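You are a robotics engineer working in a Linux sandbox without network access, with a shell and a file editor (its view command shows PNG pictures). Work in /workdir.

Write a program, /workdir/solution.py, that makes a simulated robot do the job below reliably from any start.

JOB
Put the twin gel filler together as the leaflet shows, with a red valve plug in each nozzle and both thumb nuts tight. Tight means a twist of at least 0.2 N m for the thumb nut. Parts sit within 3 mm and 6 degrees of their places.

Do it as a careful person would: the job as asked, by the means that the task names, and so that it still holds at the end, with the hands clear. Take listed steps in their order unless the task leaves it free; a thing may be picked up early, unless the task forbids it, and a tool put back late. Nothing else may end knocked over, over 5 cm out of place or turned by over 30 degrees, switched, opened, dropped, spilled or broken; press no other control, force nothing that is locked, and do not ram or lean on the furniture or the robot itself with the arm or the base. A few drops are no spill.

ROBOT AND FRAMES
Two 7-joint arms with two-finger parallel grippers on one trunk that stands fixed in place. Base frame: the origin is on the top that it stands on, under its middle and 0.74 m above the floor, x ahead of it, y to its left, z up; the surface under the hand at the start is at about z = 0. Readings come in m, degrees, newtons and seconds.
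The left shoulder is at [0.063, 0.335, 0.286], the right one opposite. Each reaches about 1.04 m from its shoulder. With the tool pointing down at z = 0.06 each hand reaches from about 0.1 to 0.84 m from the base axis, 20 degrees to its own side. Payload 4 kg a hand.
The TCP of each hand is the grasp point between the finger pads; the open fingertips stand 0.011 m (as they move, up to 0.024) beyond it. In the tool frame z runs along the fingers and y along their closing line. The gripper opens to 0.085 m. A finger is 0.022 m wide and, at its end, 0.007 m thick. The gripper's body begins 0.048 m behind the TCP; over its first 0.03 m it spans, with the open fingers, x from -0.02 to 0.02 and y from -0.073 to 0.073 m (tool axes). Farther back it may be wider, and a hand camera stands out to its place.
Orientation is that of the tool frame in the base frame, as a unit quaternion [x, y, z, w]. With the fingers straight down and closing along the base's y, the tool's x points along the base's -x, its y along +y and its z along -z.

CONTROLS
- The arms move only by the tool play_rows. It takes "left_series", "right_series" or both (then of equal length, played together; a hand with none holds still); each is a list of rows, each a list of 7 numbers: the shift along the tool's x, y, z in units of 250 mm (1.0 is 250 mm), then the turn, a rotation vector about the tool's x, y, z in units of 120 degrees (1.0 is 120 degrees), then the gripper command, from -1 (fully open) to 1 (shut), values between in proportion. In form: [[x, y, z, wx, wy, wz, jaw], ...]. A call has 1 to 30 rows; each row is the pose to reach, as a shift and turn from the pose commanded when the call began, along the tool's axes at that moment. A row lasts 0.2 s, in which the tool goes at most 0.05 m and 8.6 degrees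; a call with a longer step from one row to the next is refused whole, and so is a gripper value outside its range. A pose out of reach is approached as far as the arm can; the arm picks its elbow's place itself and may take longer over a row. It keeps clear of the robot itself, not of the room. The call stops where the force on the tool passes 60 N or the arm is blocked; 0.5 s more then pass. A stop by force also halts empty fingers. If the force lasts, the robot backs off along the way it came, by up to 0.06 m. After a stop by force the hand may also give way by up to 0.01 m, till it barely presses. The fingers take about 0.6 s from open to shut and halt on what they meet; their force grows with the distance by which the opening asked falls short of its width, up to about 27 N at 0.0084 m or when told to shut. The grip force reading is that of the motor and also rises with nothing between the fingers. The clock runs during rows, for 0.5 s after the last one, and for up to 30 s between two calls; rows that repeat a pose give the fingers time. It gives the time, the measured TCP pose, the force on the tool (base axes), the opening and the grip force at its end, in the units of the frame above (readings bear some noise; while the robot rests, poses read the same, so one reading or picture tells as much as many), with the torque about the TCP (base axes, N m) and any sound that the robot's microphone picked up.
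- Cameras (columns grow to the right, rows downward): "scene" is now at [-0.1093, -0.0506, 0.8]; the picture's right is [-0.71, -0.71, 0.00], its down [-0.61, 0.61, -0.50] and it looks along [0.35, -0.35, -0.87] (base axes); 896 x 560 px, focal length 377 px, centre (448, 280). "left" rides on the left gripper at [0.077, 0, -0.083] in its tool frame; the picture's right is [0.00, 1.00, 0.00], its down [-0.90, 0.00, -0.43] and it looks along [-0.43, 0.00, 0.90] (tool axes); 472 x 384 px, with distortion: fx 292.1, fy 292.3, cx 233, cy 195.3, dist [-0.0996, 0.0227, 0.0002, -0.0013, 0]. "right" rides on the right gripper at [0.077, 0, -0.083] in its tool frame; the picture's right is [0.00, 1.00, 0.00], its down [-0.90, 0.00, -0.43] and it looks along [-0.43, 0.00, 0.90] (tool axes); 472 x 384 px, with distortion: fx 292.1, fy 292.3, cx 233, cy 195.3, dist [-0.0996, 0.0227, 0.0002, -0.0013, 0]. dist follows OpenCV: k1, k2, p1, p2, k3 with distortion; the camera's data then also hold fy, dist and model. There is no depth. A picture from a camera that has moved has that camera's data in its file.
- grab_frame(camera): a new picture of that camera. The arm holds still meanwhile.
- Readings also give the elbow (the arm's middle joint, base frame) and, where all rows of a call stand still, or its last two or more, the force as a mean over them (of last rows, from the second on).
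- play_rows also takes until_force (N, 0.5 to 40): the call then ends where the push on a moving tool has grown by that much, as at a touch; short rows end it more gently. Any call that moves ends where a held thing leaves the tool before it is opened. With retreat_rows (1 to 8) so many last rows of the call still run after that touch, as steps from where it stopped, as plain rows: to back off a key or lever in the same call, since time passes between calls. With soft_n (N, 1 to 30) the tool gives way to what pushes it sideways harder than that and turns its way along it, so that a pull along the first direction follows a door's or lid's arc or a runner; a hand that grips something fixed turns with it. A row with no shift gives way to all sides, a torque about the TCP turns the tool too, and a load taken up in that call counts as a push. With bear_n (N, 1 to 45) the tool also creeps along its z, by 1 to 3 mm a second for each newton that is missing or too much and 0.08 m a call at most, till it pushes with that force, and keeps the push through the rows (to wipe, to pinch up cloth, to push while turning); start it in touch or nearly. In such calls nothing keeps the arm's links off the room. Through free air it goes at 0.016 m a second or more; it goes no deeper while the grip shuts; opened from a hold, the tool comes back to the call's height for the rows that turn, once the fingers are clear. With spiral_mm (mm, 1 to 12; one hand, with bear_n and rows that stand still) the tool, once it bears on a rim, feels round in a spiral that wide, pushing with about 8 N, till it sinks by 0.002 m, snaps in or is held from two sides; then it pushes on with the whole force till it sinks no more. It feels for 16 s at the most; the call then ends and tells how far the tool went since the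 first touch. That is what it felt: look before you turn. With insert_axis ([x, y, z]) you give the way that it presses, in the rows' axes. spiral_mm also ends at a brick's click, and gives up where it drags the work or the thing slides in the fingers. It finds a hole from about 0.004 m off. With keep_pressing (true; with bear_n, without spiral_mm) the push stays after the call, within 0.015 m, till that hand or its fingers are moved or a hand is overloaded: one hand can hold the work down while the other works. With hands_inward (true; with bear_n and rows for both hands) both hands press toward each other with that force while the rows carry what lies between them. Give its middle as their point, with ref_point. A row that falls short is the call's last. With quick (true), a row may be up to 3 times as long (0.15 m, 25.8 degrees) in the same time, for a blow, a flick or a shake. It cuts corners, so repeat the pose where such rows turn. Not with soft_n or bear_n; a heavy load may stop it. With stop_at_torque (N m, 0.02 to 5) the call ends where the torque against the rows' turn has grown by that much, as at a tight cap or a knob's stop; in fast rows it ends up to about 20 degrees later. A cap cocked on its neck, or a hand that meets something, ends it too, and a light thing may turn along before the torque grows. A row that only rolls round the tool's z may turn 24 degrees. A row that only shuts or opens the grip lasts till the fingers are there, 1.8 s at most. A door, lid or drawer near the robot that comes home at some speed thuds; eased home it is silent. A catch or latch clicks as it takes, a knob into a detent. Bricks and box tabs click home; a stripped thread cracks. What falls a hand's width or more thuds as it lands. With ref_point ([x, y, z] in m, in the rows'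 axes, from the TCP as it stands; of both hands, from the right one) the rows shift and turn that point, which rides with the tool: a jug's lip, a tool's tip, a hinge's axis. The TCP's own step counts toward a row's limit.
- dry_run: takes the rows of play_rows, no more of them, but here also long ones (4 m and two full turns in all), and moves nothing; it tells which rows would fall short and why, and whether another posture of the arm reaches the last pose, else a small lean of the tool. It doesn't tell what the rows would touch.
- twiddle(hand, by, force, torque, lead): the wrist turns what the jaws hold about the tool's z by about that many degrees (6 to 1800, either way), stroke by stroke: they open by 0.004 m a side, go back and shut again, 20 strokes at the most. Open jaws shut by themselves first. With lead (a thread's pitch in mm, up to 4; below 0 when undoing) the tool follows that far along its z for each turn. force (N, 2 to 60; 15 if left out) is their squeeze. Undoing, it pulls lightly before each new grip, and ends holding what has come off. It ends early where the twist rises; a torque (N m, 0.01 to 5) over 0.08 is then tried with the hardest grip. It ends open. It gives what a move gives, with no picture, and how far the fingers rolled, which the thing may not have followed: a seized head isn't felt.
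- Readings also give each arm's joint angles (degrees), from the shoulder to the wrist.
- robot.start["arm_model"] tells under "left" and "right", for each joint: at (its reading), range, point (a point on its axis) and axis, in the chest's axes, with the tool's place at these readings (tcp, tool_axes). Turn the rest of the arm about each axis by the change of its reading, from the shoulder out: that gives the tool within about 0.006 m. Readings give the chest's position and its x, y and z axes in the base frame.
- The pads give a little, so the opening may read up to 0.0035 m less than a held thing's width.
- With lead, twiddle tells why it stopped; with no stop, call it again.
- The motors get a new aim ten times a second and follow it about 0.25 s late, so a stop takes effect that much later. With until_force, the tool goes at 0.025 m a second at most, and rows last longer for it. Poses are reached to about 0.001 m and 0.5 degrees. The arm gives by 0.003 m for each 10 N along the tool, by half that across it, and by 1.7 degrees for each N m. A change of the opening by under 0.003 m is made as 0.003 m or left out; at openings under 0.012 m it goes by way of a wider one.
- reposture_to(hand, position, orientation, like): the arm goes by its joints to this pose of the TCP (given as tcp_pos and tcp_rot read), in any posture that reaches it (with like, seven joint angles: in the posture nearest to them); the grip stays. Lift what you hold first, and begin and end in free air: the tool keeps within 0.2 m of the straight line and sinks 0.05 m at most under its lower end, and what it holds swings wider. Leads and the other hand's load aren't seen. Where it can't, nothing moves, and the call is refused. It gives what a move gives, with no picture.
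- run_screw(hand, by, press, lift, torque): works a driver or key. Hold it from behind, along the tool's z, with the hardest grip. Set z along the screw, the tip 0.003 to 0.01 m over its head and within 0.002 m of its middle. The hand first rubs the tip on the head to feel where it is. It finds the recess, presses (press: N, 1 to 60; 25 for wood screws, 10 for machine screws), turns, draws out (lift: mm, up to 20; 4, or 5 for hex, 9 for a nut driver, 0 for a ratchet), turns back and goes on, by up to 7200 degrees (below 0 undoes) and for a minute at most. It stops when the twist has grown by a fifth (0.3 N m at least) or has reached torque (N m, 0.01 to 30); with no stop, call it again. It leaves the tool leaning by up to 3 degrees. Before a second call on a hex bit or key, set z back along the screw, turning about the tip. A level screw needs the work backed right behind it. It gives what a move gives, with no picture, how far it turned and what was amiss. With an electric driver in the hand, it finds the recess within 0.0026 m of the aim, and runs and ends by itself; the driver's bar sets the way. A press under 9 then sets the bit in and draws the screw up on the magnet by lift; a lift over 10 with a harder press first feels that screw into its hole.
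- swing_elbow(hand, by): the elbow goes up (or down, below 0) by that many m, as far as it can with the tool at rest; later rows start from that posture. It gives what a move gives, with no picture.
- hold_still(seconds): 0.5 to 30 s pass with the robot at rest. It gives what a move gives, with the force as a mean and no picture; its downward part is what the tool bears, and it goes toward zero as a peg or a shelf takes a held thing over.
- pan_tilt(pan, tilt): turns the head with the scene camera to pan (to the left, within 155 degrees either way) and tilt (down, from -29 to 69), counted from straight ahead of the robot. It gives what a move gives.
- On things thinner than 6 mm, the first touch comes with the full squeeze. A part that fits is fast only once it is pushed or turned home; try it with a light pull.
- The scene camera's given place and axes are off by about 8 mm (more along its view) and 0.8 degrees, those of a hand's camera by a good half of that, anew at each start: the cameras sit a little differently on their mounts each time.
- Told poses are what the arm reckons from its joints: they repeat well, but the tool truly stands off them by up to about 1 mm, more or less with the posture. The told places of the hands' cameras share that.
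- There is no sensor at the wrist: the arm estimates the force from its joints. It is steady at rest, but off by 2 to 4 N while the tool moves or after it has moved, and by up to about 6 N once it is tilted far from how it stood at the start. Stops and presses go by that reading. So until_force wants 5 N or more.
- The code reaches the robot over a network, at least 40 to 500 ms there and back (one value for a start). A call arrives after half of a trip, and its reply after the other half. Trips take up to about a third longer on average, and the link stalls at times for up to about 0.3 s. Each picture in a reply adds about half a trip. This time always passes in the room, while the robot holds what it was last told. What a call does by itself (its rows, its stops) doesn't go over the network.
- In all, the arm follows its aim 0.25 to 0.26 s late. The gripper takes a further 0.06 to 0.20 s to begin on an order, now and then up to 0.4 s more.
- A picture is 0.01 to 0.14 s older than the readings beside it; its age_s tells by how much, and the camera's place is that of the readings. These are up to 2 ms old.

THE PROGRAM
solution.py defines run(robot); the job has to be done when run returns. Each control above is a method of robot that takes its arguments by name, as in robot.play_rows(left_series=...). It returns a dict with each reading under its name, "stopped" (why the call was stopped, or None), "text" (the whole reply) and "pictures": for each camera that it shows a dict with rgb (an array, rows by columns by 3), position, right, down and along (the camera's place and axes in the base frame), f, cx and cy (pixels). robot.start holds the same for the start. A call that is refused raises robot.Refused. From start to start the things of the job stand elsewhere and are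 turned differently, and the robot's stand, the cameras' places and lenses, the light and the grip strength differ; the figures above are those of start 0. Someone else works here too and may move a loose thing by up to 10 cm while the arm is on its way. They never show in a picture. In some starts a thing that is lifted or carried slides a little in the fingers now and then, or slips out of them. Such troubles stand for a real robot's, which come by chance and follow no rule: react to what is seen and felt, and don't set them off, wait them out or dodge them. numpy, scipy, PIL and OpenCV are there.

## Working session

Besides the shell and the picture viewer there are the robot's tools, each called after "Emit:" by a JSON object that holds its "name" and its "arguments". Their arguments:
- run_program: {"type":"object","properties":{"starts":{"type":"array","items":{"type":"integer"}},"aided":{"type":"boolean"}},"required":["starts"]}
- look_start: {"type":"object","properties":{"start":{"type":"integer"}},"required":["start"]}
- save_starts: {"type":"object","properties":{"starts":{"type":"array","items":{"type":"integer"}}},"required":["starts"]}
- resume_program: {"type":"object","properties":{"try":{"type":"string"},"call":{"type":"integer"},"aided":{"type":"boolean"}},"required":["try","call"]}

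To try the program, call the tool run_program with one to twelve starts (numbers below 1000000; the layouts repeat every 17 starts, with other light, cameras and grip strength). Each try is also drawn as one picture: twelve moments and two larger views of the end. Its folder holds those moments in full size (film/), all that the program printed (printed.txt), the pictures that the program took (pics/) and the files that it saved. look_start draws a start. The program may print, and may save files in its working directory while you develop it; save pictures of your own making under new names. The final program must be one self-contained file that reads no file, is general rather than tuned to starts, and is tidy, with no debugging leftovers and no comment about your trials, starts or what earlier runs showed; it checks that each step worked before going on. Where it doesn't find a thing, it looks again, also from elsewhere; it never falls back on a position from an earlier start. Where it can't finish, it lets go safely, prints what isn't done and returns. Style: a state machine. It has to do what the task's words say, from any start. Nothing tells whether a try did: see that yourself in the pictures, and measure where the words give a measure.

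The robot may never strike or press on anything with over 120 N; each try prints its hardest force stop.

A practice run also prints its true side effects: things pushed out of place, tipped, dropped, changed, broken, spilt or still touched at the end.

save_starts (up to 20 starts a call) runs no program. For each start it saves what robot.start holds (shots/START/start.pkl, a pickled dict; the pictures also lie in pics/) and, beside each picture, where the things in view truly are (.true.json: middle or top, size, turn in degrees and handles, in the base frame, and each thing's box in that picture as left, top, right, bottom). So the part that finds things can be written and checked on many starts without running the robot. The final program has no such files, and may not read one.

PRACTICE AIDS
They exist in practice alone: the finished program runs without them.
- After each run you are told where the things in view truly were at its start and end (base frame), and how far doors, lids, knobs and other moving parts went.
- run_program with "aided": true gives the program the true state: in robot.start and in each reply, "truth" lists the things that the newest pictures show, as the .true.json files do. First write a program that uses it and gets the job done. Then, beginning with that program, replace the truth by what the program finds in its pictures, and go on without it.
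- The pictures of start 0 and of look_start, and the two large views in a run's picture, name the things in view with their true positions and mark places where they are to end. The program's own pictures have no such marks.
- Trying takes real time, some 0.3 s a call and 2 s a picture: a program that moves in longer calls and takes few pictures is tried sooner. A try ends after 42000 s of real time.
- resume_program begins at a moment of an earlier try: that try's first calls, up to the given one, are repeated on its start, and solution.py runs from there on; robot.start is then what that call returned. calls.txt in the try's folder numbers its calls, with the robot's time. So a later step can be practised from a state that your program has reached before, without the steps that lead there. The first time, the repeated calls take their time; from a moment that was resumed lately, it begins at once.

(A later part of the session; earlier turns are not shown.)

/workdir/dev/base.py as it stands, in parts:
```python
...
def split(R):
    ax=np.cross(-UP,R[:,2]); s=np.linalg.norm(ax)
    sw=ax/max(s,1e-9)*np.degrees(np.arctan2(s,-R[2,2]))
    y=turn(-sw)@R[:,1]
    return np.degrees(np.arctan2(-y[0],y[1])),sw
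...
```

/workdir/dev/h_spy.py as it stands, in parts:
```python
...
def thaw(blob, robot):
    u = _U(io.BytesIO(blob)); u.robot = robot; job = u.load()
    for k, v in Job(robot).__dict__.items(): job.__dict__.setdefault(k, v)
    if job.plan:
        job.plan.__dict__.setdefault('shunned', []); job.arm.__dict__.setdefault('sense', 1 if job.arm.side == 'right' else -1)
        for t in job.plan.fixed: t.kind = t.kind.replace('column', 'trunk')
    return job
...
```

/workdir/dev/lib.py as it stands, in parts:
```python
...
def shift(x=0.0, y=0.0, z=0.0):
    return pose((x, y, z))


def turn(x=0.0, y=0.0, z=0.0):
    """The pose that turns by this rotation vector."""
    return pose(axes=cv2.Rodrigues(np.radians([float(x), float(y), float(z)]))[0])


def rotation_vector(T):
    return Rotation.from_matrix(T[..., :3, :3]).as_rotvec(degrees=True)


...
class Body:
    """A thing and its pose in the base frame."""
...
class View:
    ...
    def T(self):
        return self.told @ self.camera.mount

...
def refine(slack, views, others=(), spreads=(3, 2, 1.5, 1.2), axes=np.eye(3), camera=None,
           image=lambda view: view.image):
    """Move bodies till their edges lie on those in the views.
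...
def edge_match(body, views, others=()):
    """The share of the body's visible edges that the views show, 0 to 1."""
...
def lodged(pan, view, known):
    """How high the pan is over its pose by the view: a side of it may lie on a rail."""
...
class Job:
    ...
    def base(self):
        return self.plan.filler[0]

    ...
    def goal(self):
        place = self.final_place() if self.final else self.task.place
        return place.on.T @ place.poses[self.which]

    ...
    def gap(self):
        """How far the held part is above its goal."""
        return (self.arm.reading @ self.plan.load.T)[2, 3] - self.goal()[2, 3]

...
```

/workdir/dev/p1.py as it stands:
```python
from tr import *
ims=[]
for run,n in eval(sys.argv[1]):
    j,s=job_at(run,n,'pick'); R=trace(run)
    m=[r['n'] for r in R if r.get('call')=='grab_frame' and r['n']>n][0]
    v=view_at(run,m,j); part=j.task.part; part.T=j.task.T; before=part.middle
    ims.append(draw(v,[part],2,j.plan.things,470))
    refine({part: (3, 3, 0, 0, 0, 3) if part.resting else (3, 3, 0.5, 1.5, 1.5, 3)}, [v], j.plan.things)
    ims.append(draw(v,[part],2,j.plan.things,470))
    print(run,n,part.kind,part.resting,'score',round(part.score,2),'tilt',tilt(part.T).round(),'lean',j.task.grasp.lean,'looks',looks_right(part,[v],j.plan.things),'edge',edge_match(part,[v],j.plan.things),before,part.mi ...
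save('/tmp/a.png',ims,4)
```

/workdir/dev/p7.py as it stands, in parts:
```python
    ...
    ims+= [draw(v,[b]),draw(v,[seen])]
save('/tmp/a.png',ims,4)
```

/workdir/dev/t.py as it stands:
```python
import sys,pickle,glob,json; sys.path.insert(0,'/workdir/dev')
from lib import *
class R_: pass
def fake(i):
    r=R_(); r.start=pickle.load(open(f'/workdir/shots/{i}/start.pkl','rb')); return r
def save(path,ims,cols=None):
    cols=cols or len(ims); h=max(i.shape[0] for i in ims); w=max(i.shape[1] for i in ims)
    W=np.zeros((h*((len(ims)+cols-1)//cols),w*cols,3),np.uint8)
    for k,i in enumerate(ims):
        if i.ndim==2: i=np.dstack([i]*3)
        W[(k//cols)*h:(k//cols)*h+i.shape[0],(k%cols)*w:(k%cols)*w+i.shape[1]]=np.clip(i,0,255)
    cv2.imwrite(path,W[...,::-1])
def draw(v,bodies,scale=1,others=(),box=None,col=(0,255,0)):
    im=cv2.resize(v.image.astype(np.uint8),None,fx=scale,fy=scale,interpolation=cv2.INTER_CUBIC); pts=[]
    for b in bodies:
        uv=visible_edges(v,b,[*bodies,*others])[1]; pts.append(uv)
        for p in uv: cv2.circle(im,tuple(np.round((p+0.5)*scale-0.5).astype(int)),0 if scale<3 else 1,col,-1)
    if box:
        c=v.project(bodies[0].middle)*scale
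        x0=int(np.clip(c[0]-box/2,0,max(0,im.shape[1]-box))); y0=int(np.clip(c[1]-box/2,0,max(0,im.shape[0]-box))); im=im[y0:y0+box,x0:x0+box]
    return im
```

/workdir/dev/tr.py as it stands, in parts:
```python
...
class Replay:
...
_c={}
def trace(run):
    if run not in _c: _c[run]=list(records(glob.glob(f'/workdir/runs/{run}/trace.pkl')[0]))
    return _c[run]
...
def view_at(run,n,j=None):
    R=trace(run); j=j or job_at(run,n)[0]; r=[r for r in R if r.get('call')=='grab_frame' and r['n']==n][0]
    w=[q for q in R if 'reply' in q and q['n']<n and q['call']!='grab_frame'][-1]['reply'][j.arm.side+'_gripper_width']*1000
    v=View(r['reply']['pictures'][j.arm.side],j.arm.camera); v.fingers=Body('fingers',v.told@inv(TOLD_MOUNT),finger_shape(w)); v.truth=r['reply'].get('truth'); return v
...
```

Emit:
{"name": "run_program", "arguments": {"starts": [2,12,15,34,35,45,48,42], "aided": true}}

```text
start 2: the program ran to its end; ended at 383 s after 209 calls; force stops 0; side effects: none; picture: runs/029_start2/film.png
truly, at the start (base frame, m): drip pan middle [0.667, 0.489, 0.014], turned 32.0 degrees; nozzle plate middle [0.658, 0.679, 0.022], turned -135.0 degrees; nozzle middle [0.363, 0.221, 0.029], turned 95.0 degrees; valve plug middle [0.339, 0.6, 0.018], turned -10.0 degrees; barrel middle [0.401, 0.371, 0.036], turned -173.0 degrees; piston middle [0.597, 0.385, 0.047], turned -123.0 degrees; nozzle middle [0.167, 0.247, 0.021], turned 155.0 degrees; valve plug middle [0.437, 0.264, 0.01], turned 62.0 degrees; barrel middle [0.224, 0.425, 0.036], turned -176.0 degrees; piston middle [0.347, 0.29, 0.055], turned 130.0 degrees; clamp plate middle [0.599, 0.737, 0.022], turned -135.0 degrees; push bar middle [0.263, 0.515, 0.015], turned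 -17.0 degrees; thumb nut middle [0.294, 0.167, 0.006], turned -55.0 degrees; thumb nut middle [0.307, 0.11, 0.006], turned -158.0 degrees; filler board middle [0.46, 0.53, 0.018], turned -135.0 degrees; filler base middle [0.492, 0.498, 0.092], turned -135.0 degrees
truly, at the end (base frame, m): drip pan middle [0.492, 0.499, 0.028], turned 45.0 degrees; nozzle plate middle [0.472, 0.565, 0.022], turned -135.0 degrees; nozzle middle [0.363, 0.221, 0.029], turned 95.0 degrees; valve plug middle [0.339, 0.6, 0.018], turned -10.0 degrees; barrel middle [0.401, 0.371, 0.036], turned -173.0 degrees; piston middle [0.597, 0.385, 0.047], turned -123.0 degrees; nozzle middle [0.167, 0.247, 0.021], turned 155.0 degrees; valve plug middle [0.437, 0.264, 0.01], turned 62.0 degrees; barrel middle [0.224, 0.425, 0.036], turned -176.0 degrees; piston middle [0.347, 0.29, 0.055], turned 130.0 degrees; clamp plate middle [0.599, 0.737, 0.022], turned -135.0 degrees; push bar middle [0.263, 0.515, 0.015], turned -17.0 degrees; thumb nut middle [0.294, 0.167, 0.006], turned -55.0 degrees; thumb nut middle [0.307, 0.11, 0.006], turned -158.0 degrees; filler base middle [0.492, 0.498, 0.092], turned -135.0 degrees; filler board middle [0.46, 0.53, 0.018], turned -135.0 degrees
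pan: it didn't stay as it was put
pan: no grasp reaches it
pan: it can't be pushed free
pan: no grasp reaches it
pan: it can't be pushed free
pan: it didn't stay as it was put
pan: it didn't stay as it was put
pan: in place
nozzle plate: it slipped out of the fingers
nozzle plate: no grasp reaches it
nozzle plate: pushed aside
nozzle plate: no grasp reaches it
nozzle plate: it can't be pushed free
nozzle plate: no grasp reaches it
nozzle plate: it can't be pushed free
nozzle plate: no grasp reaches it
nozzle plate: it can't be pushed free
nozzle plate: no grasp reaches it
Not done: nozzle plate, nozzle, nozzle, plug, plug, barrel, barrel, piston, piston, clamp plate, nut, nut, bar

start 12: the program ran to its end; ended at 1455 s after 660 calls; force stops 0; side effects: none; picture: runs/029_start12/film.png
truly, at the start (base frame, m): drip pan middle [0.673, -0.655, 0.016], turned -17.0 degrees; nozzle plate middle [0.679, -0.516, 0.022], turned 135.0 degrees; nozzle middle [0.381, -0.202, 0.029], turned 133.0 degrees; valve plug middle [0.496, -0.073, 0.018], turned 46.0 degrees; barrel middle [0.337, -0.385, 0.028], turned -170.0 degrees; piston middle [0.405, -0.46, 0.047], turned -30.0 degrees; nozzle middle [0.233, -0.061, 0.021], turned 118.0 degrees; valve plug middle [0.184, -0.158, 0.018], turned 31.0 degrees; barrel middle [0.467, -0.129, 0.036], turned -80.0 degrees; piston middle [0.255, 0.042, 0.011], turned 76.0 degrees; clamp plate middle [0.738, -0.457, 0.022], turned 135.0 degrees; push bar middle [0.68, -0.29, 0.015], turned -48.0 degrees; thumb nut middle [0.239, -0.298, 0.006], turned 40.0 degrees; thumb nut middle [0.354, -0.056, 0.014], turned -142.0 degrees; leaflet middle [0.292, -0.605, 0.133], turned 126.0 degrees; filler base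 middle [0.499, -0.35, 0.092], turned 135.0 degrees
truly, at the end (base frame, m): drip pan middle [0.5, -0.349, 0.028], turned -45.0 degrees; nozzle plate middle [0.499, -0.35, 0.084], turned 135.0 degrees; nozzle middle [0.521, -0.372, 0.082], turned 109.0 degrees; valve plug middle [0.521, -0.372, 0.101], turned 93.0 degrees; piston middle [0.521, -0.373, 0.151], turned -28.0 degrees; nozzle middle [0.476, -0.327, 0.082], turned 127.0 degrees; barrel middle [0.521, -0.372, 0.124], turned -116.0 degrees; piston middle [0.476, -0.327, 0.15], turned 177.0 degrees; clamp plate middle [0.499, -0.349, 0.156], turned 135.0 degrees; push bar middle [0.68, -0.29, 0.015], turned -48.0 degrees; thumb nut middle [0.443, -0.293, 0.166], turned -4.0 degrees; thumb nut middle [0.555, -0.406, 0.166], turned -124.0 degrees; filler base middle [0.499, -0.349, 0.092], turned 135.0 degrees; filler board middle [0.531, -0.318, 0.018], turned 135.0 degrees; leaflet middle [0.292, -0.605, 0.133], turned 126.0 degrees
pan: in place
nozzle plate: in place
nozzle: in place
nozzle: none was found
nozzle: in place
plug: in place
plug: set down for a better grasp
plug: in place
barrel: in place
barrel: the grasp missed
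barrel: in place
piston: it has swung in the fingers
piston: it has swung in the fingers
piston: it has swung in the fingers
piston: in place
piston: set down for a better grasp
piston: in place
clamp plate: it stopped 9 mm short
clamp plate: it has swung in the fingers
clamp plate: in place
nut: in place
nut: set down for a better grasp
nut: the nuts don't get tight
Not done: nut, bar

start 15: the program ran to its end; ended at 874 s after 508 calls; force stops 0; side effects: none; picture: runs/029_start15/film.png
truly, at the start (base frame, m): drip pan middle [0.606, -0.587, 0.016], turned 135.0 degrees; nozzle plate middle [0.679, -0.516, 0.022], turned 135.0 degrees; nozzle middle [0.332, -0.167, 0.029], turned -170.0 degrees; valve plug middle [0.552, -0.144, 0.018], turned 164.0 degrees; barrel middle [0.288, -0.346, 0.028], turned 58.0 degrees; piston middle [0.358, -0.284, 0.055], turned -133.0 degrees; nozzle middle [0.393, -0.22, 0.029], turned -142.0 degrees; valve plug middle [0.255, -0.225, 0.018], turned 174.0 degrees; barrel middle [0.307, 0.033, 0.02], turned 45.0 degrees; piston middle [0.187, -0.166, 0.055], turned -112.0 degrees; clamp plate middle [0.738, -0.457, 0.022], turned 135.0 degrees; push bar middle [0.607, -0.25, 0.015], turned 14.0 degrees; thumb nut middle [0.443, -0.071, 0.014], turned -78.0 degrees; thumb nut middle [0.388, -0.032, 0.014], turned -158.0 degrees; leaflet middle [0.267, -0.535, 0.133], turned 135.0 degrees; filler base middle [0.499, -0.35, 0.092], turned 135.0 degrees
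truly, at the end (base frame, m): drip pan middle [0.498, -0.348, 0.028], turned 134.0 degrees; nozzle plate middle [0.498, -0.349, 0.084], turned 135.0 degrees; nozzle middle [0.521, -0.372, 0.082], turned -124.0 degrees; valve plug middle [0.522, -0.371, 0.101], turned 162.0 degrees; barrel middle [0.521, -0.372, 0.124], turned 65.0 degrees; piston middle [0.521, -0.372, 0.15], turned -135.0 degrees; nozzle middle [0.476, -0.326, 0.082], turned -146.0 degrees; barrel middle [0.476, -0.326, 0.124], turned 16.0 degrees; piston middle [0.476, -0.326, 0.15], turned -119.0 degrees; clamp plate middle [0.498, -0.35, 0.156], turned 134.0 degrees; push bar middle [0.499, -0.349, 0.193], turned -45.0 degrees; thumb nut middle [0.442, -0.293, 0.166], turned -129.0 degrees; thumb nut middle [0.555, -0.406, 0.166], turned -169.0 degrees; filler base middle [0.499, -0.349, 0.092], turned 135.0 degrees; filler board middle [0.53, -0.318, 0.018], turned 135.0 degrees; leaflet middle [0.267, -0.535, 0.133], turned 135.0 degrees
pan: in place
nozzle plate: in place
nozzle: in place
nozzle: in place
plug: in place
plug: in place
barrel: in place
barrel: in place
piston: in place
piston: in place
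clamp plate: in place
nut: in place
nut: it slipped out of the fingers
nut: in place
bar: in place
The filler is put together.

start 34: the program ran to its end; ended at 1071 s after 599 calls; force stops 0; side effects: none; picture: runs/029_start34/film.png
truly, at the start (base frame, m): drip pan middle [0.528, -0.55, 0.015], turned -45.0 degrees; nozzle plate middle [0.679, -0.516, 0.022], turned 135.0 degrees; nozzle middle [0.272, 0.008, 0.021], turned -81.0 degrees; valve plug middle [0.52, -0.181, 0.018], turned -66.0 degrees; barrel middle [0.43, -0.477, 0.028], turned -175.0 degrees; piston middle [0.346, -0.341, 0.055], turned -149.0 degrees; nozzle middle [0.32, -0.151, 0.029], turned 130.0 degrees; valve plug middle [0.233, -0.146, 0.018], turned -56.0 degrees; barrel middle [0.448, -0.119, 0.036], turned -4.0 degrees; piston middle [0.21, -0.217, 0.055], turned 29.0 degrees; clamp plate middle [0.738, -0.457, 0.022], turned 135.0 degrees; push bar middle [0.436, -0.029, 0.015], turned -45.0 degrees; thumb nut middle [0.4, -0.064, 0.014], turned -48.0 degrees; thumb nut middle [0.163, -0.101, 0.006], turned -61.0 degrees; leaflet middle [0.252, -0.57, 0.133], turned 146.0 degrees; filler base middle [0.499, -0.35, 0.092], turned 135.0 degrees
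truly, at the end (base frame, m): drip pan middle [0.499, -0.349, 0.028], turned -45.0 degrees; nozzle plate middle [0.498, -0.349, 0.084], turned 135.0 degrees; nozzle middle [0.475, -0.327, 0.082], turned 153.0 degrees; valve plug middle [0.52, -0.372, 0.101], turned -62.0 degrees; barrel middle [0.476, -0.327, 0.124], turned -155.0 degrees; piston middle [0.521, -0.372, 0.15], turned -149.0 degrees; nozzle middle [0.52, -0.372, 0.082], turned 128.0 degrees; valve plug middle [0.476, -0.327, 0.101], turned -17.0 degrees; barrel middle [0.52, -0.372, 0.124], turned 25.0 degrees; piston middle [0.476, -0.327, 0.15], turned 28.0 degrees; clamp plate middle [0.498, -0.35, 0.156], turned 134.0 degrees; push bar middle [0.499, -0.349, 0.193], turned -45.0 degrees; thumb nut middle [0.555, -0.406, 0.166], turned -54.0 degrees; thumb nut middle [0.442, -0.293, 0.166], turned -106.0 degrees; filler base middle [0.498, -0.349, 0.092], turned 135.0 degrees; filler board middle [0.53, -0.318, 0.018], turned 135.0 degrees
pan: it didn't stay as it was put
pan: no grasp reaches it
pan: it can't be pushed free
pan: in place
nozzle plate: in place
nozzle: the grasp missed
nozzle: in place
nozzle: laid on its side for a better grasp
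nozzle: set down for a better grasp
nozzle: in place
plug: in place
plug: in place
barrel: in place
barrel: in place
piston: in place
piston: in place
clamp plate: in place
nut: in place
nut: in place
bar: in place
The filler is put together.

start 35: the program ran to its end; ended at 872 s after 507 calls; force stops 0; side effects: none; picture: runs/029_start35/film.png
truly, at the start (base frame, m): drip pan middle [0.595, -0.613, 0.016], turned 120.0 degrees; nozzle plate middle [0.679, -0.516, 0.022], turned 135.0 degrees; nozzle middle [0.284, -0.307, 0.021], turned 137.0 degrees; valve plug middle [0.467, -0.041, 0.018], turned 3.0 degrees; barrel middle [0.359, -0.419, 0.028], turned 1.0 degrees; piston middle [0.344, -0.339, 0.055], turned 47.0 degrees; nozzle middle [0.235, -0.146, 0.029], turned -114.0 degrees; valve plug middle [0.363, -0.006, 0.018], turned -7.0 degrees; barrel middle [0.313, -0.155, 0.036], turned -44.0 degrees; piston middle [0.205, -0.062, 0.047], turned 165.0 degrees; clamp plate middle [0.738, -0.457, 0.022], turned 135.0 degrees; push bar middle [0.53, -0.239, 0.015], turned 145.0 degrees; thumb nut middle [0.39, -0.22, 0.014], turned -53.0 degrees; thumb nut middle [0.301, 0.034, 0.006], turned -84.0 degrees; leaflet middle [0.29, -0.59, 0.133], turned 128.0 degrees; filler base middle [0.499, -0.35, 0.092], turned 135.0 degrees
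truly, at the end (base frame, m): drip pan middle [0.501, -0.35, 0.028], turned 135.0 degrees; nozzle plate middle [0.5, -0.35, 0.084], turned 135.0 degrees; nozzle middle [0.478, -0.328, 0.082], turned 142.0 degrees; valve plug middle [0.523, -0.373, 0.101], turned 8.0 degrees; barrel middle [0.522, -0.373, 0.124], turned -4.0 degrees; piston middle [0.477, -0.328, 0.15], turned 45.0 degrees; nozzle middle [0.523, -0.373, 0.082], turned -67.0 degrees; valve plug middle [0.478, -0.328, 0.101], turned 0.0 degrees; barrel middle [0.477, -0.328, 0.124], turned -41.0 degrees; piston middle [0.522, -0.373, 0.15], turned 161.0 degrees; clamp plate middle [0.499, -0.35, 0.156], turned 135.0 degrees; push bar middle [0.5, -0.35, 0.193], turned 135.0 degrees; thumb nut middle [0.556, -0.406, 0.166], turned -12.0 degrees; thumb nut middle [0.443, -0.293, 0.166], turned 158.0 degrees; filler base middle [0.5, -0.35, 0.092], turned 135.0 degrees; filler board middle [0.531, -0.318, 0.018], turned 135.0 degrees
pan: it stopped 3 mm short
pan: in place
nozzle plate: in place
nozzle: in place
nozzle: in place
plug: in place
plug: in place
barrel: in place
barrel: in place
piston: in place
piston: in place
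clamp plate: in place
nut: in place
nut: in place
bar: in place
The filler is put together.

start 45: the program ran to its end; ended at 1112 s after 640 calls; force stops 0; side effects: none; picture: runs/029_start45/film.png
truly, at the start (base frame, m): drip pan middle [0.604, -0.543, 0.016], turned -47.0 degrees; nozzle plate middle [0.679, -0.516, 0.022], turned 135.0 degrees; nozzle middle [0.188, -0.249, 0.021], turned -174.0 degrees; valve plug middle [0.501, -0.185, 0.018], turned 47.0 degrees; barrel middle [0.294, -0.353, 0.028], turned -3.0 degrees; piston middle [0.348, -0.402, 0.047], turned -78.0 degrees; nozzle middle [0.279, -0.238, 0.029], turned -9.0 degrees; valve plug middle [0.311, -0.089, 0.018], turned -58.0 degrees; barrel middle [0.371, -0.11, 0.036], turned 72.0 degrees; piston middle [0.125, -0.179, 0.047], turned -63.0 degrees; clamp plate middle [0.738, -0.457, 0.022], turned 135.0 degrees; push bar middle [0.631, -0.298, 0.015], turned 148.0 degrees; thumb nut middle [0.451, -0.115, 0.014], turned -101.0 degrees; thumb nut middle [0.187, -0.154, 0.014], turned -125.0 degrees; leaflet middle [0.266, -0.594, 0.133], turned 132.0 degrees; filler base middle [0.499, -0.35, 0.092], turned 135.0 degrees
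truly, at the end (base frame, m): drip pan middle [0.499, -0.35, 0.028], turned -45.0 degrees; nozzle plate middle [0.498, -0.35, 0.084], turned 135.0 degrees; nozzle middle [0.522, -0.373, 0.082], turned -117.0 degrees; valve plug middle [0.522, -0.373, 0.101], turned 27.0 degrees; barrel middle [0.476, -0.328, 0.124], turned -4.0 degrees; piston middle [0.522, -0.373, 0.15], turned -85.0 degrees; nozzle middle [0.476, -0.328, 0.082], turned -80.0 degrees; valve plug middle [0.476, -0.328, 0.101], turned -52.0 degrees; barrel middle [0.522, -0.373, 0.124], turned 68.0 degrees; piston middle [0.476, -0.328, 0.15], turned -67.0 degrees; clamp plate middle [0.498, -0.35, 0.156], turned 135.0 degrees; push bar middle [0.499, -0.351, 0.193], turned 135.0 degrees; thumb nut middle [0.555, -0.406, 0.166], turned -71.0 degrees; thumb nut middle [0.442, -0.293, 0.166], turned 118.0 degrees; filler base middle [0.499, -0.35, 0.092], turned 135.0 degrees; filler board middle [0.53, -0.318, 0.018], turned 135.0 degrees
pan: it didn't stay as it was put
pan: no grasp reaches it
pan: it can't be pushed free
pan: in place
nozzle plate: in place
nozzle: the grasp missed
nozzle: in place
nozzle: laid on its side for a better grasp
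nozzle: set down for a better grasp
nozzle: in place
plug: in place
plug: in place
barrel: in place
barrel: in place
piston: in place
piston: in place
clamp plate: in place
nut: in place
nut: set down for a better grasp
nut: in place
bar: in place
The filler is put together.

start 48: the program ran to its end; ended at 983 s after 561 calls; force stops 0; side effects: none; picture: runs/029_start48/film.png
truly, at the start (base frame, m): drip pan middle [0.619, -0.596, 0.016], turned -62.0 degrees; nozzle plate middle [0.679, -0.516, 0.022], turned 135.0 degrees; nozzle middle [0.334, 0.025, 0.021], turned -136.0 degrees; valve plug middle [0.489, -0.199, 0.018], turned 59.0 degrees; barrel middle [0.305, -0.351, 0.028], turned -44.0 degrees; piston middle [0.385, -0.441, 0.047], turned 32.0 degrees; nozzle middle [0.263, -0.024, 0.021], turned 146.0 degrees; valve plug middle [0.283, -0.226, 0.018], turned -1.0 degrees; barrel middle [0.145, -0.132, 0.028], turned -108.0 degrees; piston middle [0.21, -0.067, 0.047], turned 46.0 degrees; clamp plate middle [0.738, -0.457, 0.022], turned 135.0 degrees; push bar middle [0.626, -0.256, 0.015], turned -153.0 degrees; thumb nut middle [0.416, -0.114, 0.014], turned -150.0 degrees; thumb nut middle [0.277, -0.3, 0.011], turned -149.0 degrees; leaflet middle [0.313, -0.6, 0.133], turned 132.0 degrees; filler base middle [0.499, -0.35, 0.092], turned 135.0 degrees
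truly, at the end (base frame, m): drip pan middle [0.499, -0.349, 0.028], turned -46.0 degrees; nozzle plate middle [0.498, -0.35, 0.084], turned 135.0 degrees; nozzle middle [0.476, -0.327, 0.082], turned -140.0 degrees; valve plug middle [0.522, -0.373, 0.101], turned 61.0 degrees; barrel middle [0.522, -0.373, 0.124], turned -50.0 degrees; piston middle [0.476, -0.327, 0.15], turned 32.0 degrees; piston middle [0.522, -0.373, 0.15], turned 40.0 degrees; clamp plate middle [0.499, -0.35, 0.156], turned 135.0 degrees; push bar middle [0.5, -0.349, 0.193], turned 135.0 degrees; thumb nut middle [0.556, -0.406, 0.166], turned -119.0 degrees; thumb nut middle [0.443, -0.293, 0.166], turned 66.0 degrees; filler base middle [0.499, -0.35, 0.092], turned 135.0 degrees; filler board middle [0.531, -0.318, 0.018], turned 135.0 degrees; leaflet middle [0.313, -0.6, 0.133], turned 132.0 degrees
pan: it stopped 3 mm short
pan: it didn't stay as it was put
pan: in place
nozzle plate: in place
nozzle: in place
nozzle: in place
plug: in place
plug: in place
barrel: it isn't where it was
barrel: in place
barrel: in place
piston: in place
piston: in place
clamp plate: in place
nut: in place
nut: set down for a better grasp
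nut: in place
bar: in place
The filler is put together.

start 42: the program ran to its end; ended at 686 s after 419 calls; force stops 0; side effects: none; picture: runs/029_start42/film.png
truly, at the start (base frame, m): drip pan middle [0.562, -0.59, 0.014], turned -34.0 degrees; nozzle plate middle [0.679, -0.516, 0.022], turned 135.0 degrees; nozzle middle [0.219, -0.068, 0.021], turned -62.0 degrees; valve plug middle [0.599, -0.237, 0.018], turned -17.0 degrees; barrel middle [0.389, -0.233, 0.036], turned 135.0 degrees; piston middle [0.357, -0.417, 0.047], turned 44.0 degrees; nozzle middle [0.326, 0.018, 0.021], turned 85.0 degrees; valve plug middle [0.233, -0.29, 0.01], turned 171.0 degrees; barrel middle [0.166, -0.139, 0.028], turned 169.0 degrees; piston middle [0.231, 0.011, 0.011], turned -133.0 degrees; clamp plate middle [0.738, -0.457, 0.022], turned 135.0 degrees; push bar middle [0.52, -0.099, 0.015], turned 108.0 degrees; thumb nut middle [0.444, -0.046, 0.014], turned 9.0 degrees; thumb nut middle [0.354, -0.157, 0.014], turned 125.0 degrees; filler base middle [0.499, -0.35, 0.092], turned 135.0 degrees; leaflet middle [0.307, -0.586, 0.133], turned 131.0 degrees
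truly, at the end (base frame, m): drip pan middle [0.499, -0.349, 0.028], turned -45.0 degrees; nozzle plate middle [0.498, -0.349, 0.084], turned 135.0 degrees; nozzle middle [0.475, -0.327, 0.083], turned -90.0 degrees; valve plug middle [0.522, -0.371, 0.101], turned -14.0 degrees; barrel middle [0.389, -0.233, 0.036], turned 135.0 degrees; piston middle [0.357, -0.417, 0.047], turned 44.0 degrees; nozzle middle [0.521, -0.371, 0.083], turned 91.0 degrees; valve plug middle [0.476, -0.327, 0.101], turned -145.0 degrees; barrel middle [0.166, -0.139, 0.028], turned 169.0 degrees; piston middle [0.231, 0.011, 0.011], turned -133.0 degrees; clamp plate middle [0.738, -0.457, 0.022], turned 135.0 degrees; push bar middle [0.52, -0.099, 0.015], turned 108.0 degrees; thumb nut middle [0.444, -0.046, 0.014], turned 9.0 degrees; thumb nut middle [0.354, -0.157, 0.014], turned 125.0 degrees; filler base middle [0.499, -0.35, 0.092], turned 135.0 degrees; filler board middle [0.531, -0.318, 0.018], turned 135.0 degrees
pan: in place
nozzle plate: it slipped out of the fingers
nozzle plate: in place
nozzle: in place
nozzle: in place
plug: in place
plug: laid on its side for a better grasp
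plug: the grasp missed
plug: laid on its side for a better grasp
plug: set down for a better grasp
plug: the grasp missed
plug: laid on its side for a better grasp
plug: it stopped 11 mm short
plug: it has swung in the fingers
plug: it can't be put in place as it is held
plug: put down to be taken anew
plug: it didn't go home
plug: no grasp reaches it
plug: it can't be pushed free
plug: the grasp missed
plug: the grasp missed
Not done: plug, barrel, barrel, piston, piston, clamp plate, nut, nut, bar
```

```bash
cd /workdir/dev; for r in 34 45 48 2; do echo "#### $r"; n=$(python3 tr.py 029_start$r | sed -n 2p | grep -oE "[0-9]+ carry" | head -1 | cut -d' ' -f1); python3 tr.py 029_start$r $n $((n+13)) | grep -E "look|== .*(insert|release)|until" | cut -c1-150; done
```

```text
#### 34
  40 look [ -0.7 -27.7  72.5] ip pan[ 0.1  0.2 50. ]t0
  42 look [  0.1 -27.1  55.1] ip pan[ 0.5  0.5 33. ]t0
== 43 insert pan load off [-0.5 -0.2  0.4] [-0.   0.9  0.1]
  44 117.2 play {'until_force': 7} [  0.8 -29.1  41.9] w2.7 F[ 0.9 -0.9  3.8] stopped in row 1 (right hand): the force on t 
== 45 release pan load off [-0.5 -0.2  0.4] [-0.   0.9  0.1]
  48 look [ -0.8 -28.1  85.1] ip pan[ 0.2 -0.4 20. ]t0
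#### 45
  35 look [ 1.  27.6 72.2] ip pan[-0.   0.8 50. ]t0
  37 look [ 1.4 27.9 55.9] ip pan[ 0.5  1.4 34. ]t0
== 38 insert pan load off [-1.2  0.2  0.2] [ 0.   0.2 -0.1]
  39 108.4 play {'until_force': 7} [ 0.9 28.3 42. ] w2.7 F[ 0.8  0.9 -0.4] stopped in row 1 (right hand): the force on t 
== 40 release pan load off [-1.2  0.2  0.2] [ 0.   0.2 -0.1]
  43 look [ 0.1 27.  85.3] ip pan[-0.7  1.8 20. ]t0
#### 48
  33 look [  0.2 -25.9  72.9] ip pan[-9.5  0.9 51. ]t1
  35 look [  0.5 -28.6  56.1] ip pan[-9.1 -2.4 34. ]t0
== 36 insert pan load off [-0.3 -0.1 -0.2] [-0.   0.   0.2]
  37 103.1 play {'until_force': 7} [ -0.2 -28.2  45.6] w2.8 F[-0.4 -0.5 -0.2] stopped in row 1 (right hand): the force on t 
  41 look [ -0.7 -27.4  73.2] ip pan[-10.8  -0.9  51. ]t1
  43 look [  0.  -27.7  55.2] ip pan[-9.3 -0.8 34. ]t1
== 44 insert pan load off [-0.3 -0.1 -0.2] [-0.   0.   0.2]
#### 2
  44 look [  1.  -28.1  73.8] ip pan[-0.6 -1.9 52. ]t1
  46 look [  0.4 -27.7  55.2] ip pan[-0.5 -1.  33. ]t1
== 47 insert pan load off [-0.8  0.  -0.5] [ 0.  -0.1 -0.2]
  48 125.8 play {'until_force': 7} [ -0.8 -27.9  42.7] w2.8 F[-0.1  0.1 -0.3] stopped in row 1 (left hand): the force on th 
== 49 release pan load off [-0.8  0.  -0.5] [ 0.  -0.1 -0.2]
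  52 look [  0.9 -27.3  84.8] ip pan[-1.1 -0.4 20. ]t0
```

```bash
cd /workdir/dev && cat > p6.py <<'EOF'
from tr import *
import tr
ims=[]
for p in sorted(glob.glob('/workdir/runs/02[049]_start*')):
    run=p.split('/')[-1]; R=trace(run); S=[r for r in R if 'state' in r]
    for b in S:
        if b['state']=='release':
            j=thaw(b['job'],Replay(R,b['n']))
            if j.done>0: break
            if not j.final: continue
            m=[r['n'] for r in R if r.get('call')=='grab_frame' and r['n']>b['n']][0]; v=view_at(run,m,j)
            res=[]
            for z,ax,ay in ((0,0,0),(2,4,0),(2,-4,0),(2,0,2),(2,0,-2),(4,0,0)):
                part=Body('pan',j.goal()@shift(z=z)@turn(ax,ay)); refine({part:(1.5,1.5,1,2,1,1)},[v],j.plan.things,axes=j.base.T[:3,:3]); res.append((edge_match(part,[v],j.plan.things),part))
            e,part=max(res,key=lambda x:x[0]); O=inv(j.goal())@part.T
            t=[t for t in v.truth if 'pan' in t['name']][0]
            print(run,m,'gap',round(j.gap(),1),np.array([r[0] for r in res])*100,O[:3,3],rotation_vector(O),t['tilt'],t['centre'][2], 'lodged',round(lodged(Body('pan',j.goal()),v,j.plan.things),1))
            if run[:3]=='029' and len(ims)<6: ims.append(draw(v,[res[0][1]],2,j.plan.things,640))
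    tr._c.clear()
save('/tmp/a.png',ims,3)
EOF
python3 p6.py
```

```text
020_start0 46 gap -0.0 [89.8 88.6 89.2 81.9 87.6 64.5] [-0.9 -0.1  0.3] [ 1.   0.1 -0.1] 0 0.028 lodged 0.3
020_start1 46 gap 0.3 [91.4 90.5 90.9 83.1 90.  90.5] [-0.3 -0.1  0.1] [ 0.7  0.1 -0. ] 0 0.028 lodged 0.1
020_start11 38 gap 0.4 [91.1 91.1 90.  83.6 90.6 90.3] [-0.6 -1.   0.6] [-0.8 -0.2  0.1] 0 0.028 lodged 0.6
020_start14 40 gap 0.2 [92.2 91.9 61.7 70.2 91.4 75.7] [-0.4 -0.7  0.2] [ 0.7 -0.1 -0.1] 0 0.028 lodged 0.2
020_start16 39 gap 0.0 [92.  92.4 78.7 87.4 90.7 68.6] [-0.8 -0.4  0.4] [ 1.7 -0.1 -0.3] 0 0.028 lodged 0.4
020_start3 47 gap -0.0 [91.9 90.5 62.6 83.5 89.8 66.1] [-1.1 -0.8  0.1] [ 0.9  0.2 -0. ] 0 0.028 lodged 0.1
020_start4 39 gap -0.2 [87.5 87.5 69.9 86.5 80.4 72.3] [ 0.4 -0.7  0.5] [ 1.5 -0.  -0.4] 0 0.028 lodged 0.5
020_start6 40 gap -0.2 [90.9 90.2 64.7 90.4 90.4 74.7] [-0.1 -0.2  0.3] [ 0.4 -0.   0.2] 0 0.028 lodged 0.3
024_start10 49 gap 0.9 [86.7 87.5 86.1 82.1 86.  87.1] [-0.4  0.   0.5] [ 1.5 -0.2 -0. ] 0 0.028 lodged 0.5
024_start12 39 gap -0.2 [91.9 89.2 68.8 87.8 90.3 77.6] [-0.3 -0.7  0.5] [ 0.7 -0.1  0. ] 0 0.028 lodged 0.5
024_start13 40 gap 0.4 [92.4 91.4 92.2 90.5 91.8 72.1] [ 0.6 -0.2  0.5] [ 0.8 -0.2 -0.1] 0 0.028 lodged 0.5
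024_start15 39 gap -1.2 [94.3 93.9 58.8 91.8 93.6 70.5] [-0.8 -0.5  0.4] [ 0.6 -0.3  0. ] 0 0.028 lodged 0.4
024_start2 63 gap 1.3 [79.5 78.7 77.5 90.8 75.9 92.3] [-0.5  0.6  4.7] [ 1.8 -0.  -0.4] 5 0.031 lodged 4.7
024_start5 47 gap 1.2 [93.6 93.6 93.2 92.4 93.3 71.5] [-0.  -0.1  0.3] [ 1.3 -0.2 -0.3] 0 0.028 lodged 0.3
024_start7 59 gap -0.0 [94.1 73.6 71.1 93.8 87.2 76. ] [ 0.6 -0.9  0.4] [0.7 0.2 0.1] 0 0.028 lodged 0.4
024_start8 47 gap 1.2 [91.9 91.4 66.6 73.7 89.4 73.7] [-0.3 -1.   0.3] [ 0.4 -0.  -0.1] 0 0.028 lodged 0.3
024_start9 51 gap 0.1 [86.7 86.1 86.  85.2 86.2 86. ] [-1.2  1.   0.7] [ 1.1 -0.1  0.1] 0 0.028 lodged 0.7
029_start12 40 gap -0.2 [92.2 92.  72.7 75.4 91.2 78. ] [-0.5 -1.1  0.3] [ 1.  0. -0.] 0 0.028 lodged 0.3
029_start15 40 gap -0.5 [92.2 92.1 75.4 91.1 91.6 71.8] [ 0.8 -0.6  0.5] [ 0.7 -0.1 -0.3] 0 0.028 lodged 0.5
029_start2 52 gap -0.8 [87.6 87.6 88.2 83.8 87.2 88. ] [-0.7 -0.4  2.4] [-2.6 -0.1  0. ] 0 0.028 lodged 2.4
029_start2 94 gap -0.1 [81.4 81.6 81.5 80.2 86.5 82. ] [-1.3  0.2  1.9] [-0.7 -1.  -0.2] 0 0.028 lodged 1.9
029_start2 120 gap 2.1 [80.4 82.1 83.2 76.7 83.3 84.3] [ 1.3 -0.6  3.9] [-1.  -1.7  0.1] 2 0.031 lodged 3.9
029_start2 146 gap 0.6 [87.9 87.8 87.4 83.  87.4 87. ] [-0.6  0.5  0.3] [ 0.8 -0.2 -0.2] 0 0.028 lodged 0.3
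029_start34 48 gap 0.2 [91.3 90.9 68.1 73.7 90.9 73.6] [ 0.1 -0.9  0.6] [ 0.4 -0.  -0. ] 0 0.028 lodged 0.6
029_start34 82 gap 0.4 [91.7 91.9 64.2 91.2 91.7 75.5] [ 0.2 -0.4  0.3] [ 1.3 -0.1  0. ] 0 0.028 lodged 0.3
029_start35 57 gap -0.6 [91.3 73.1 69.8 72.2 57.1 77.1] [-0.8 -1.1  0.7] [ 1.2 -0.   0.1] 0 0.028 lodged 0.7
029_start42 48 gap 0.5 [94.6 93.8 94.6 93.7 94.3 77.5] [-0.1 -0.5  0.6] [ 0.6 -0.2 -0.2] 0 0.028 lodged 0.6
029_start45 43 gap 0.2 [78.7 77.4 79.3 76.2 80.1 68. ] [-0.6  0.7  1.6] [ 1.2 -1.3  0.2] 0 0.028 lodged 1.6
029_start45 77 gap 0.6 [90.1 90.  59.2 90.9 89.  72.2] [ 1.6 -1.3  1.2] [-1.3  0.7  0.1] 0 0.028 lodged 1.2
029_start48 49 gap 2.3 [75.9 76.3 65.6 78.2 62.8 77.4] [ 0.1 -0.7  2.4] [ 0.4  2.6 -0.5] 2 0.031 lodged 2.4
029_start48 75 gap 0.2 [94.1 93.9 65.5 92.9 93.7 71. ] [ 0.1 -0.9  0.3] [ 0.9  0.2 -0.5] 0 0.028 lodged 0.3
```

View /tmp/a.png

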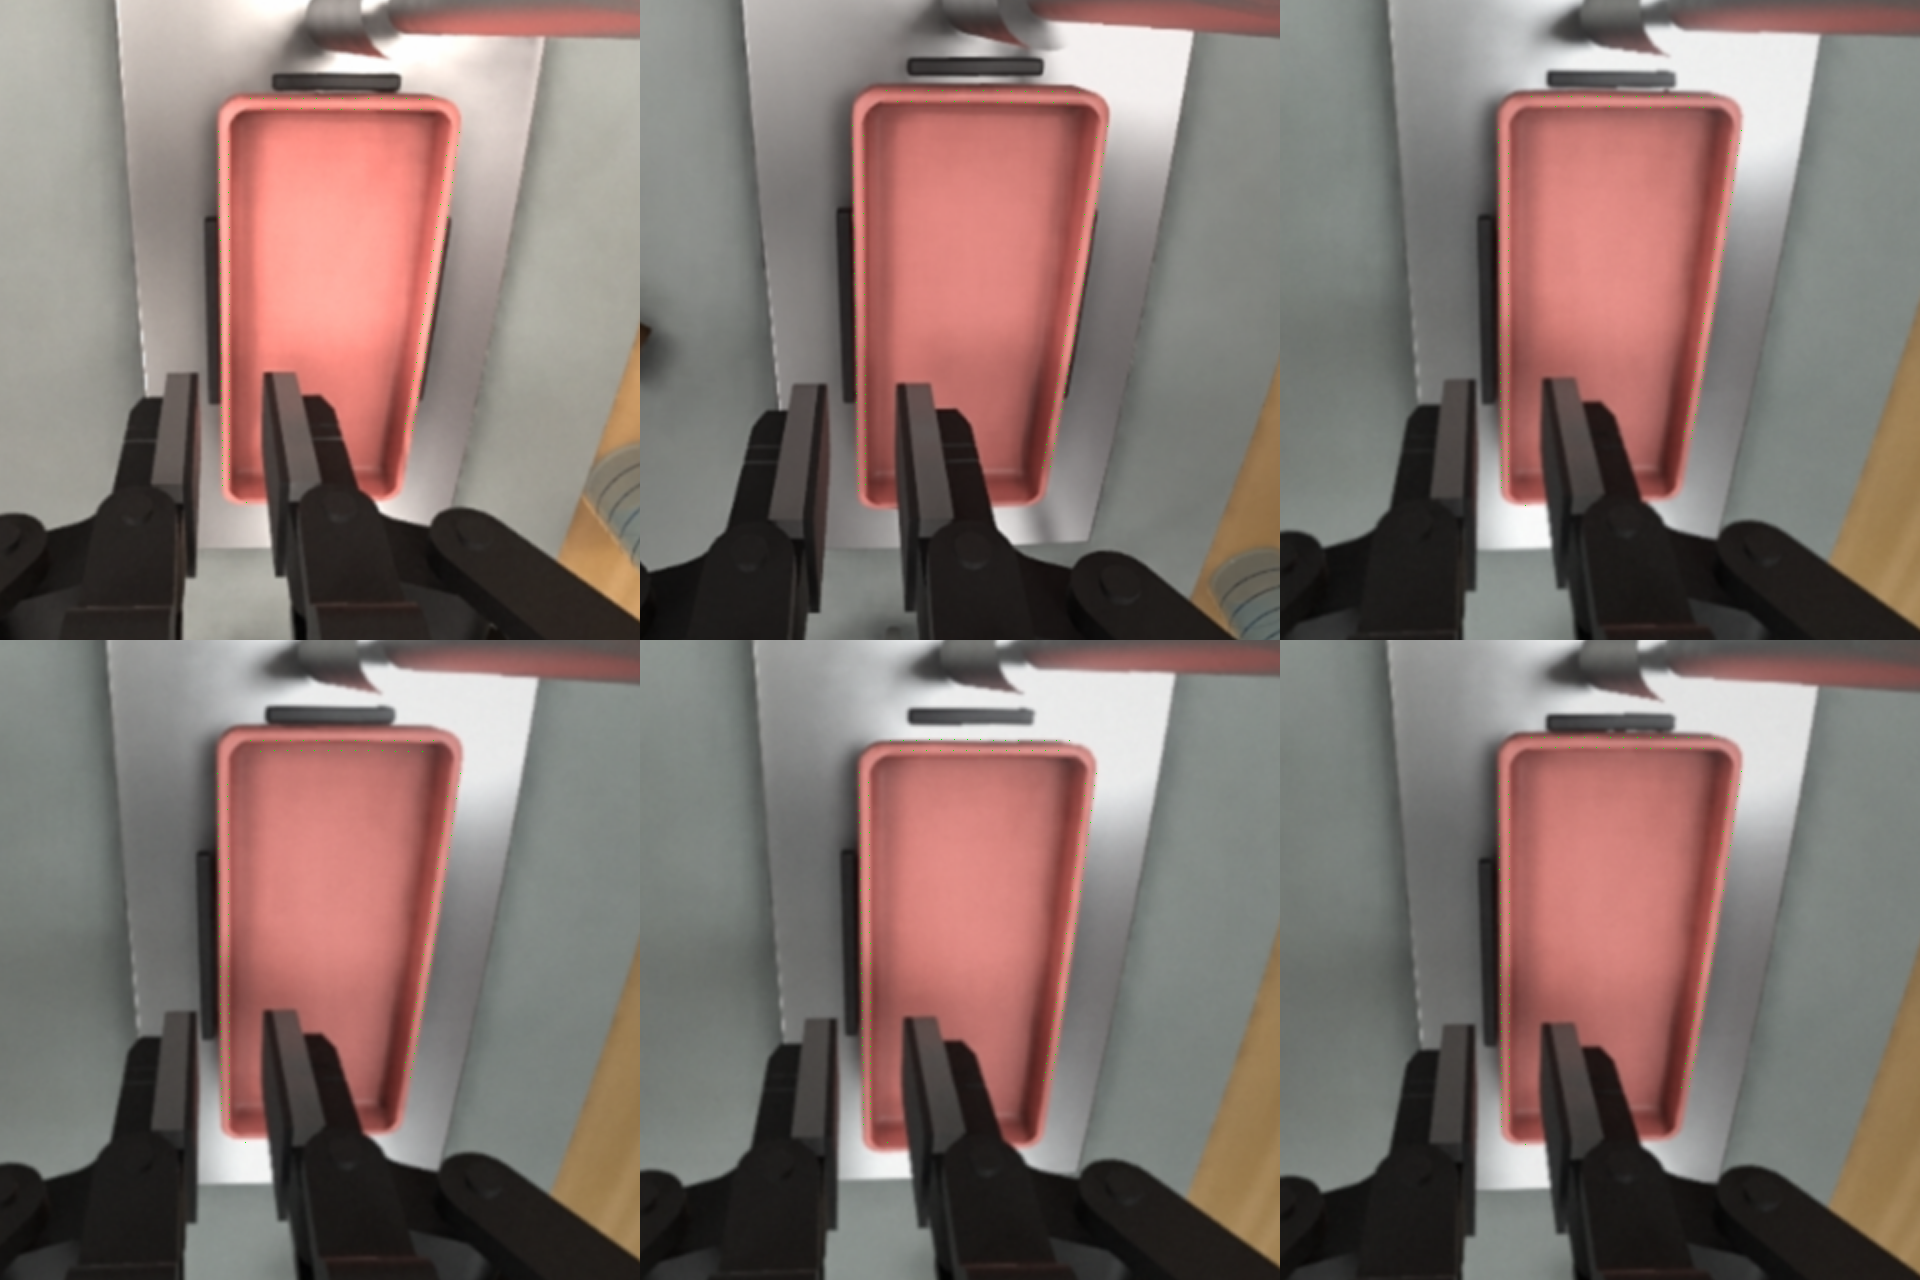

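```bash
cd /workdir/dev && python3 tr.py 029_start48 | sed -n 2p; python3 tr.py 029_start34 | sed -n 2p; python3 tr.py 029_start2 | sed -n 2,3p; python3 - <<'EOF'
from tr import *
for run in ('029_start34','029_start45','029_start2'):
    for r in trace(run):
        if r.get('state') in('shove',):
            j=thaw(r['job'],Replay(trace(run),0)); p=j.hemmed_in; O=inv(j.base.T)@p.T
            print(run,r['n'],p.kind,O[:3,3],rotation_vector(O),p.resting,round(p.score,2))
EOF
python3 p1.py "[('029_start48',24)]"
```

```text
 pan: 0 find_bench, 3 survey, 23 choose, 23 pick, 31 carry, 33 line_up, 36 insert, 39 carry, 41 line_up, 44 insert, 46 release, 50 search, 57 choose, 57 pick, 65 carry, 67 line_up, 70 insert, 72 release, 75 advance, 
 pan: 0 find_bench, 3 survey, 23 choose, 23 search, 30 choose, 30 pick, 38 carry, 40 line_up, 43 insert, 45 release, 49 search, 56 choose, 56 shove, 56 search, 64 choose, 64 pick, 72 carry, 74 line_up, 77 insert, 79 release, 82 advance, 
 pan: 0 find_bench, 3 survey, 25 choose, 25 search, 34 choose, 34 pick, 42 carry, 44 line_up, 47 insert, 49 release, 53 search, 60 choose, 60 shove, 60 search, 68 choose, 68 shove, 68 search, 76 choose, 76 pick, 84 carry, 86 line_up, 89 insert, 91 release, 95 search, 102 choose, 102 pick, 110 carry, 112 line_up, 115 insert, 117 release, 121 search, 128 choose, 128 pick, 136 carry, 138 line_up, 141 insert, 143 release, 146 advance, 
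 nozzle plate: 147 choose, 147 pick, 155 carry, 157 search, 164 choose, 164 shove, 170 search, 178 choose, 178 shove, 178 search, 186 choose, 186 shove, 186 search, 201 choose, 201 shove, 201 search, 208 choose, 208 give_up, 209 end, 
029_start34 56 pan [-1.6  3.6  5.8] [  0.3 -22.4 178.5] False 0.59
029_start45 51 pan [-0.7 -0.1  0. ] [  -0.    0. -180.] True 0.57
029_start2 60 pan [ 0.1  0.2 -0. ] [ 0.  0. -0.] True 0.56
029_start2 68 pan [-2.8  0.4 -0. ] [  0.   -0.  179.9] True 0.45
029_start2 164 nozzle plate [ -3.9 -58.2  10.7] [24.2 -0.1  0.2] False 0.72
029_start2 178 nozzle plate [-33.2 -59.6  10. ] [   0.1   35.3 -176.3] False 0.73
029_start2 186 nozzle plate [-33.3 -59.5  10.1] [   0.2   36.7 -176. ] False 0.69
029_start2 201 nozzle plate [-32.9 -60.   10.7] [22.5 -0.   0.2] False 0.69
029_start48 24 pan True score 0.6 tilt 0.0 lean 0 looks 0.6529143814306754 edge 0.7787052442956292 [ 613.8 -587.9   15.7] [ 613.8 -588.7   15.7] [([0.619, -0.596, 0.016], 0)]
```

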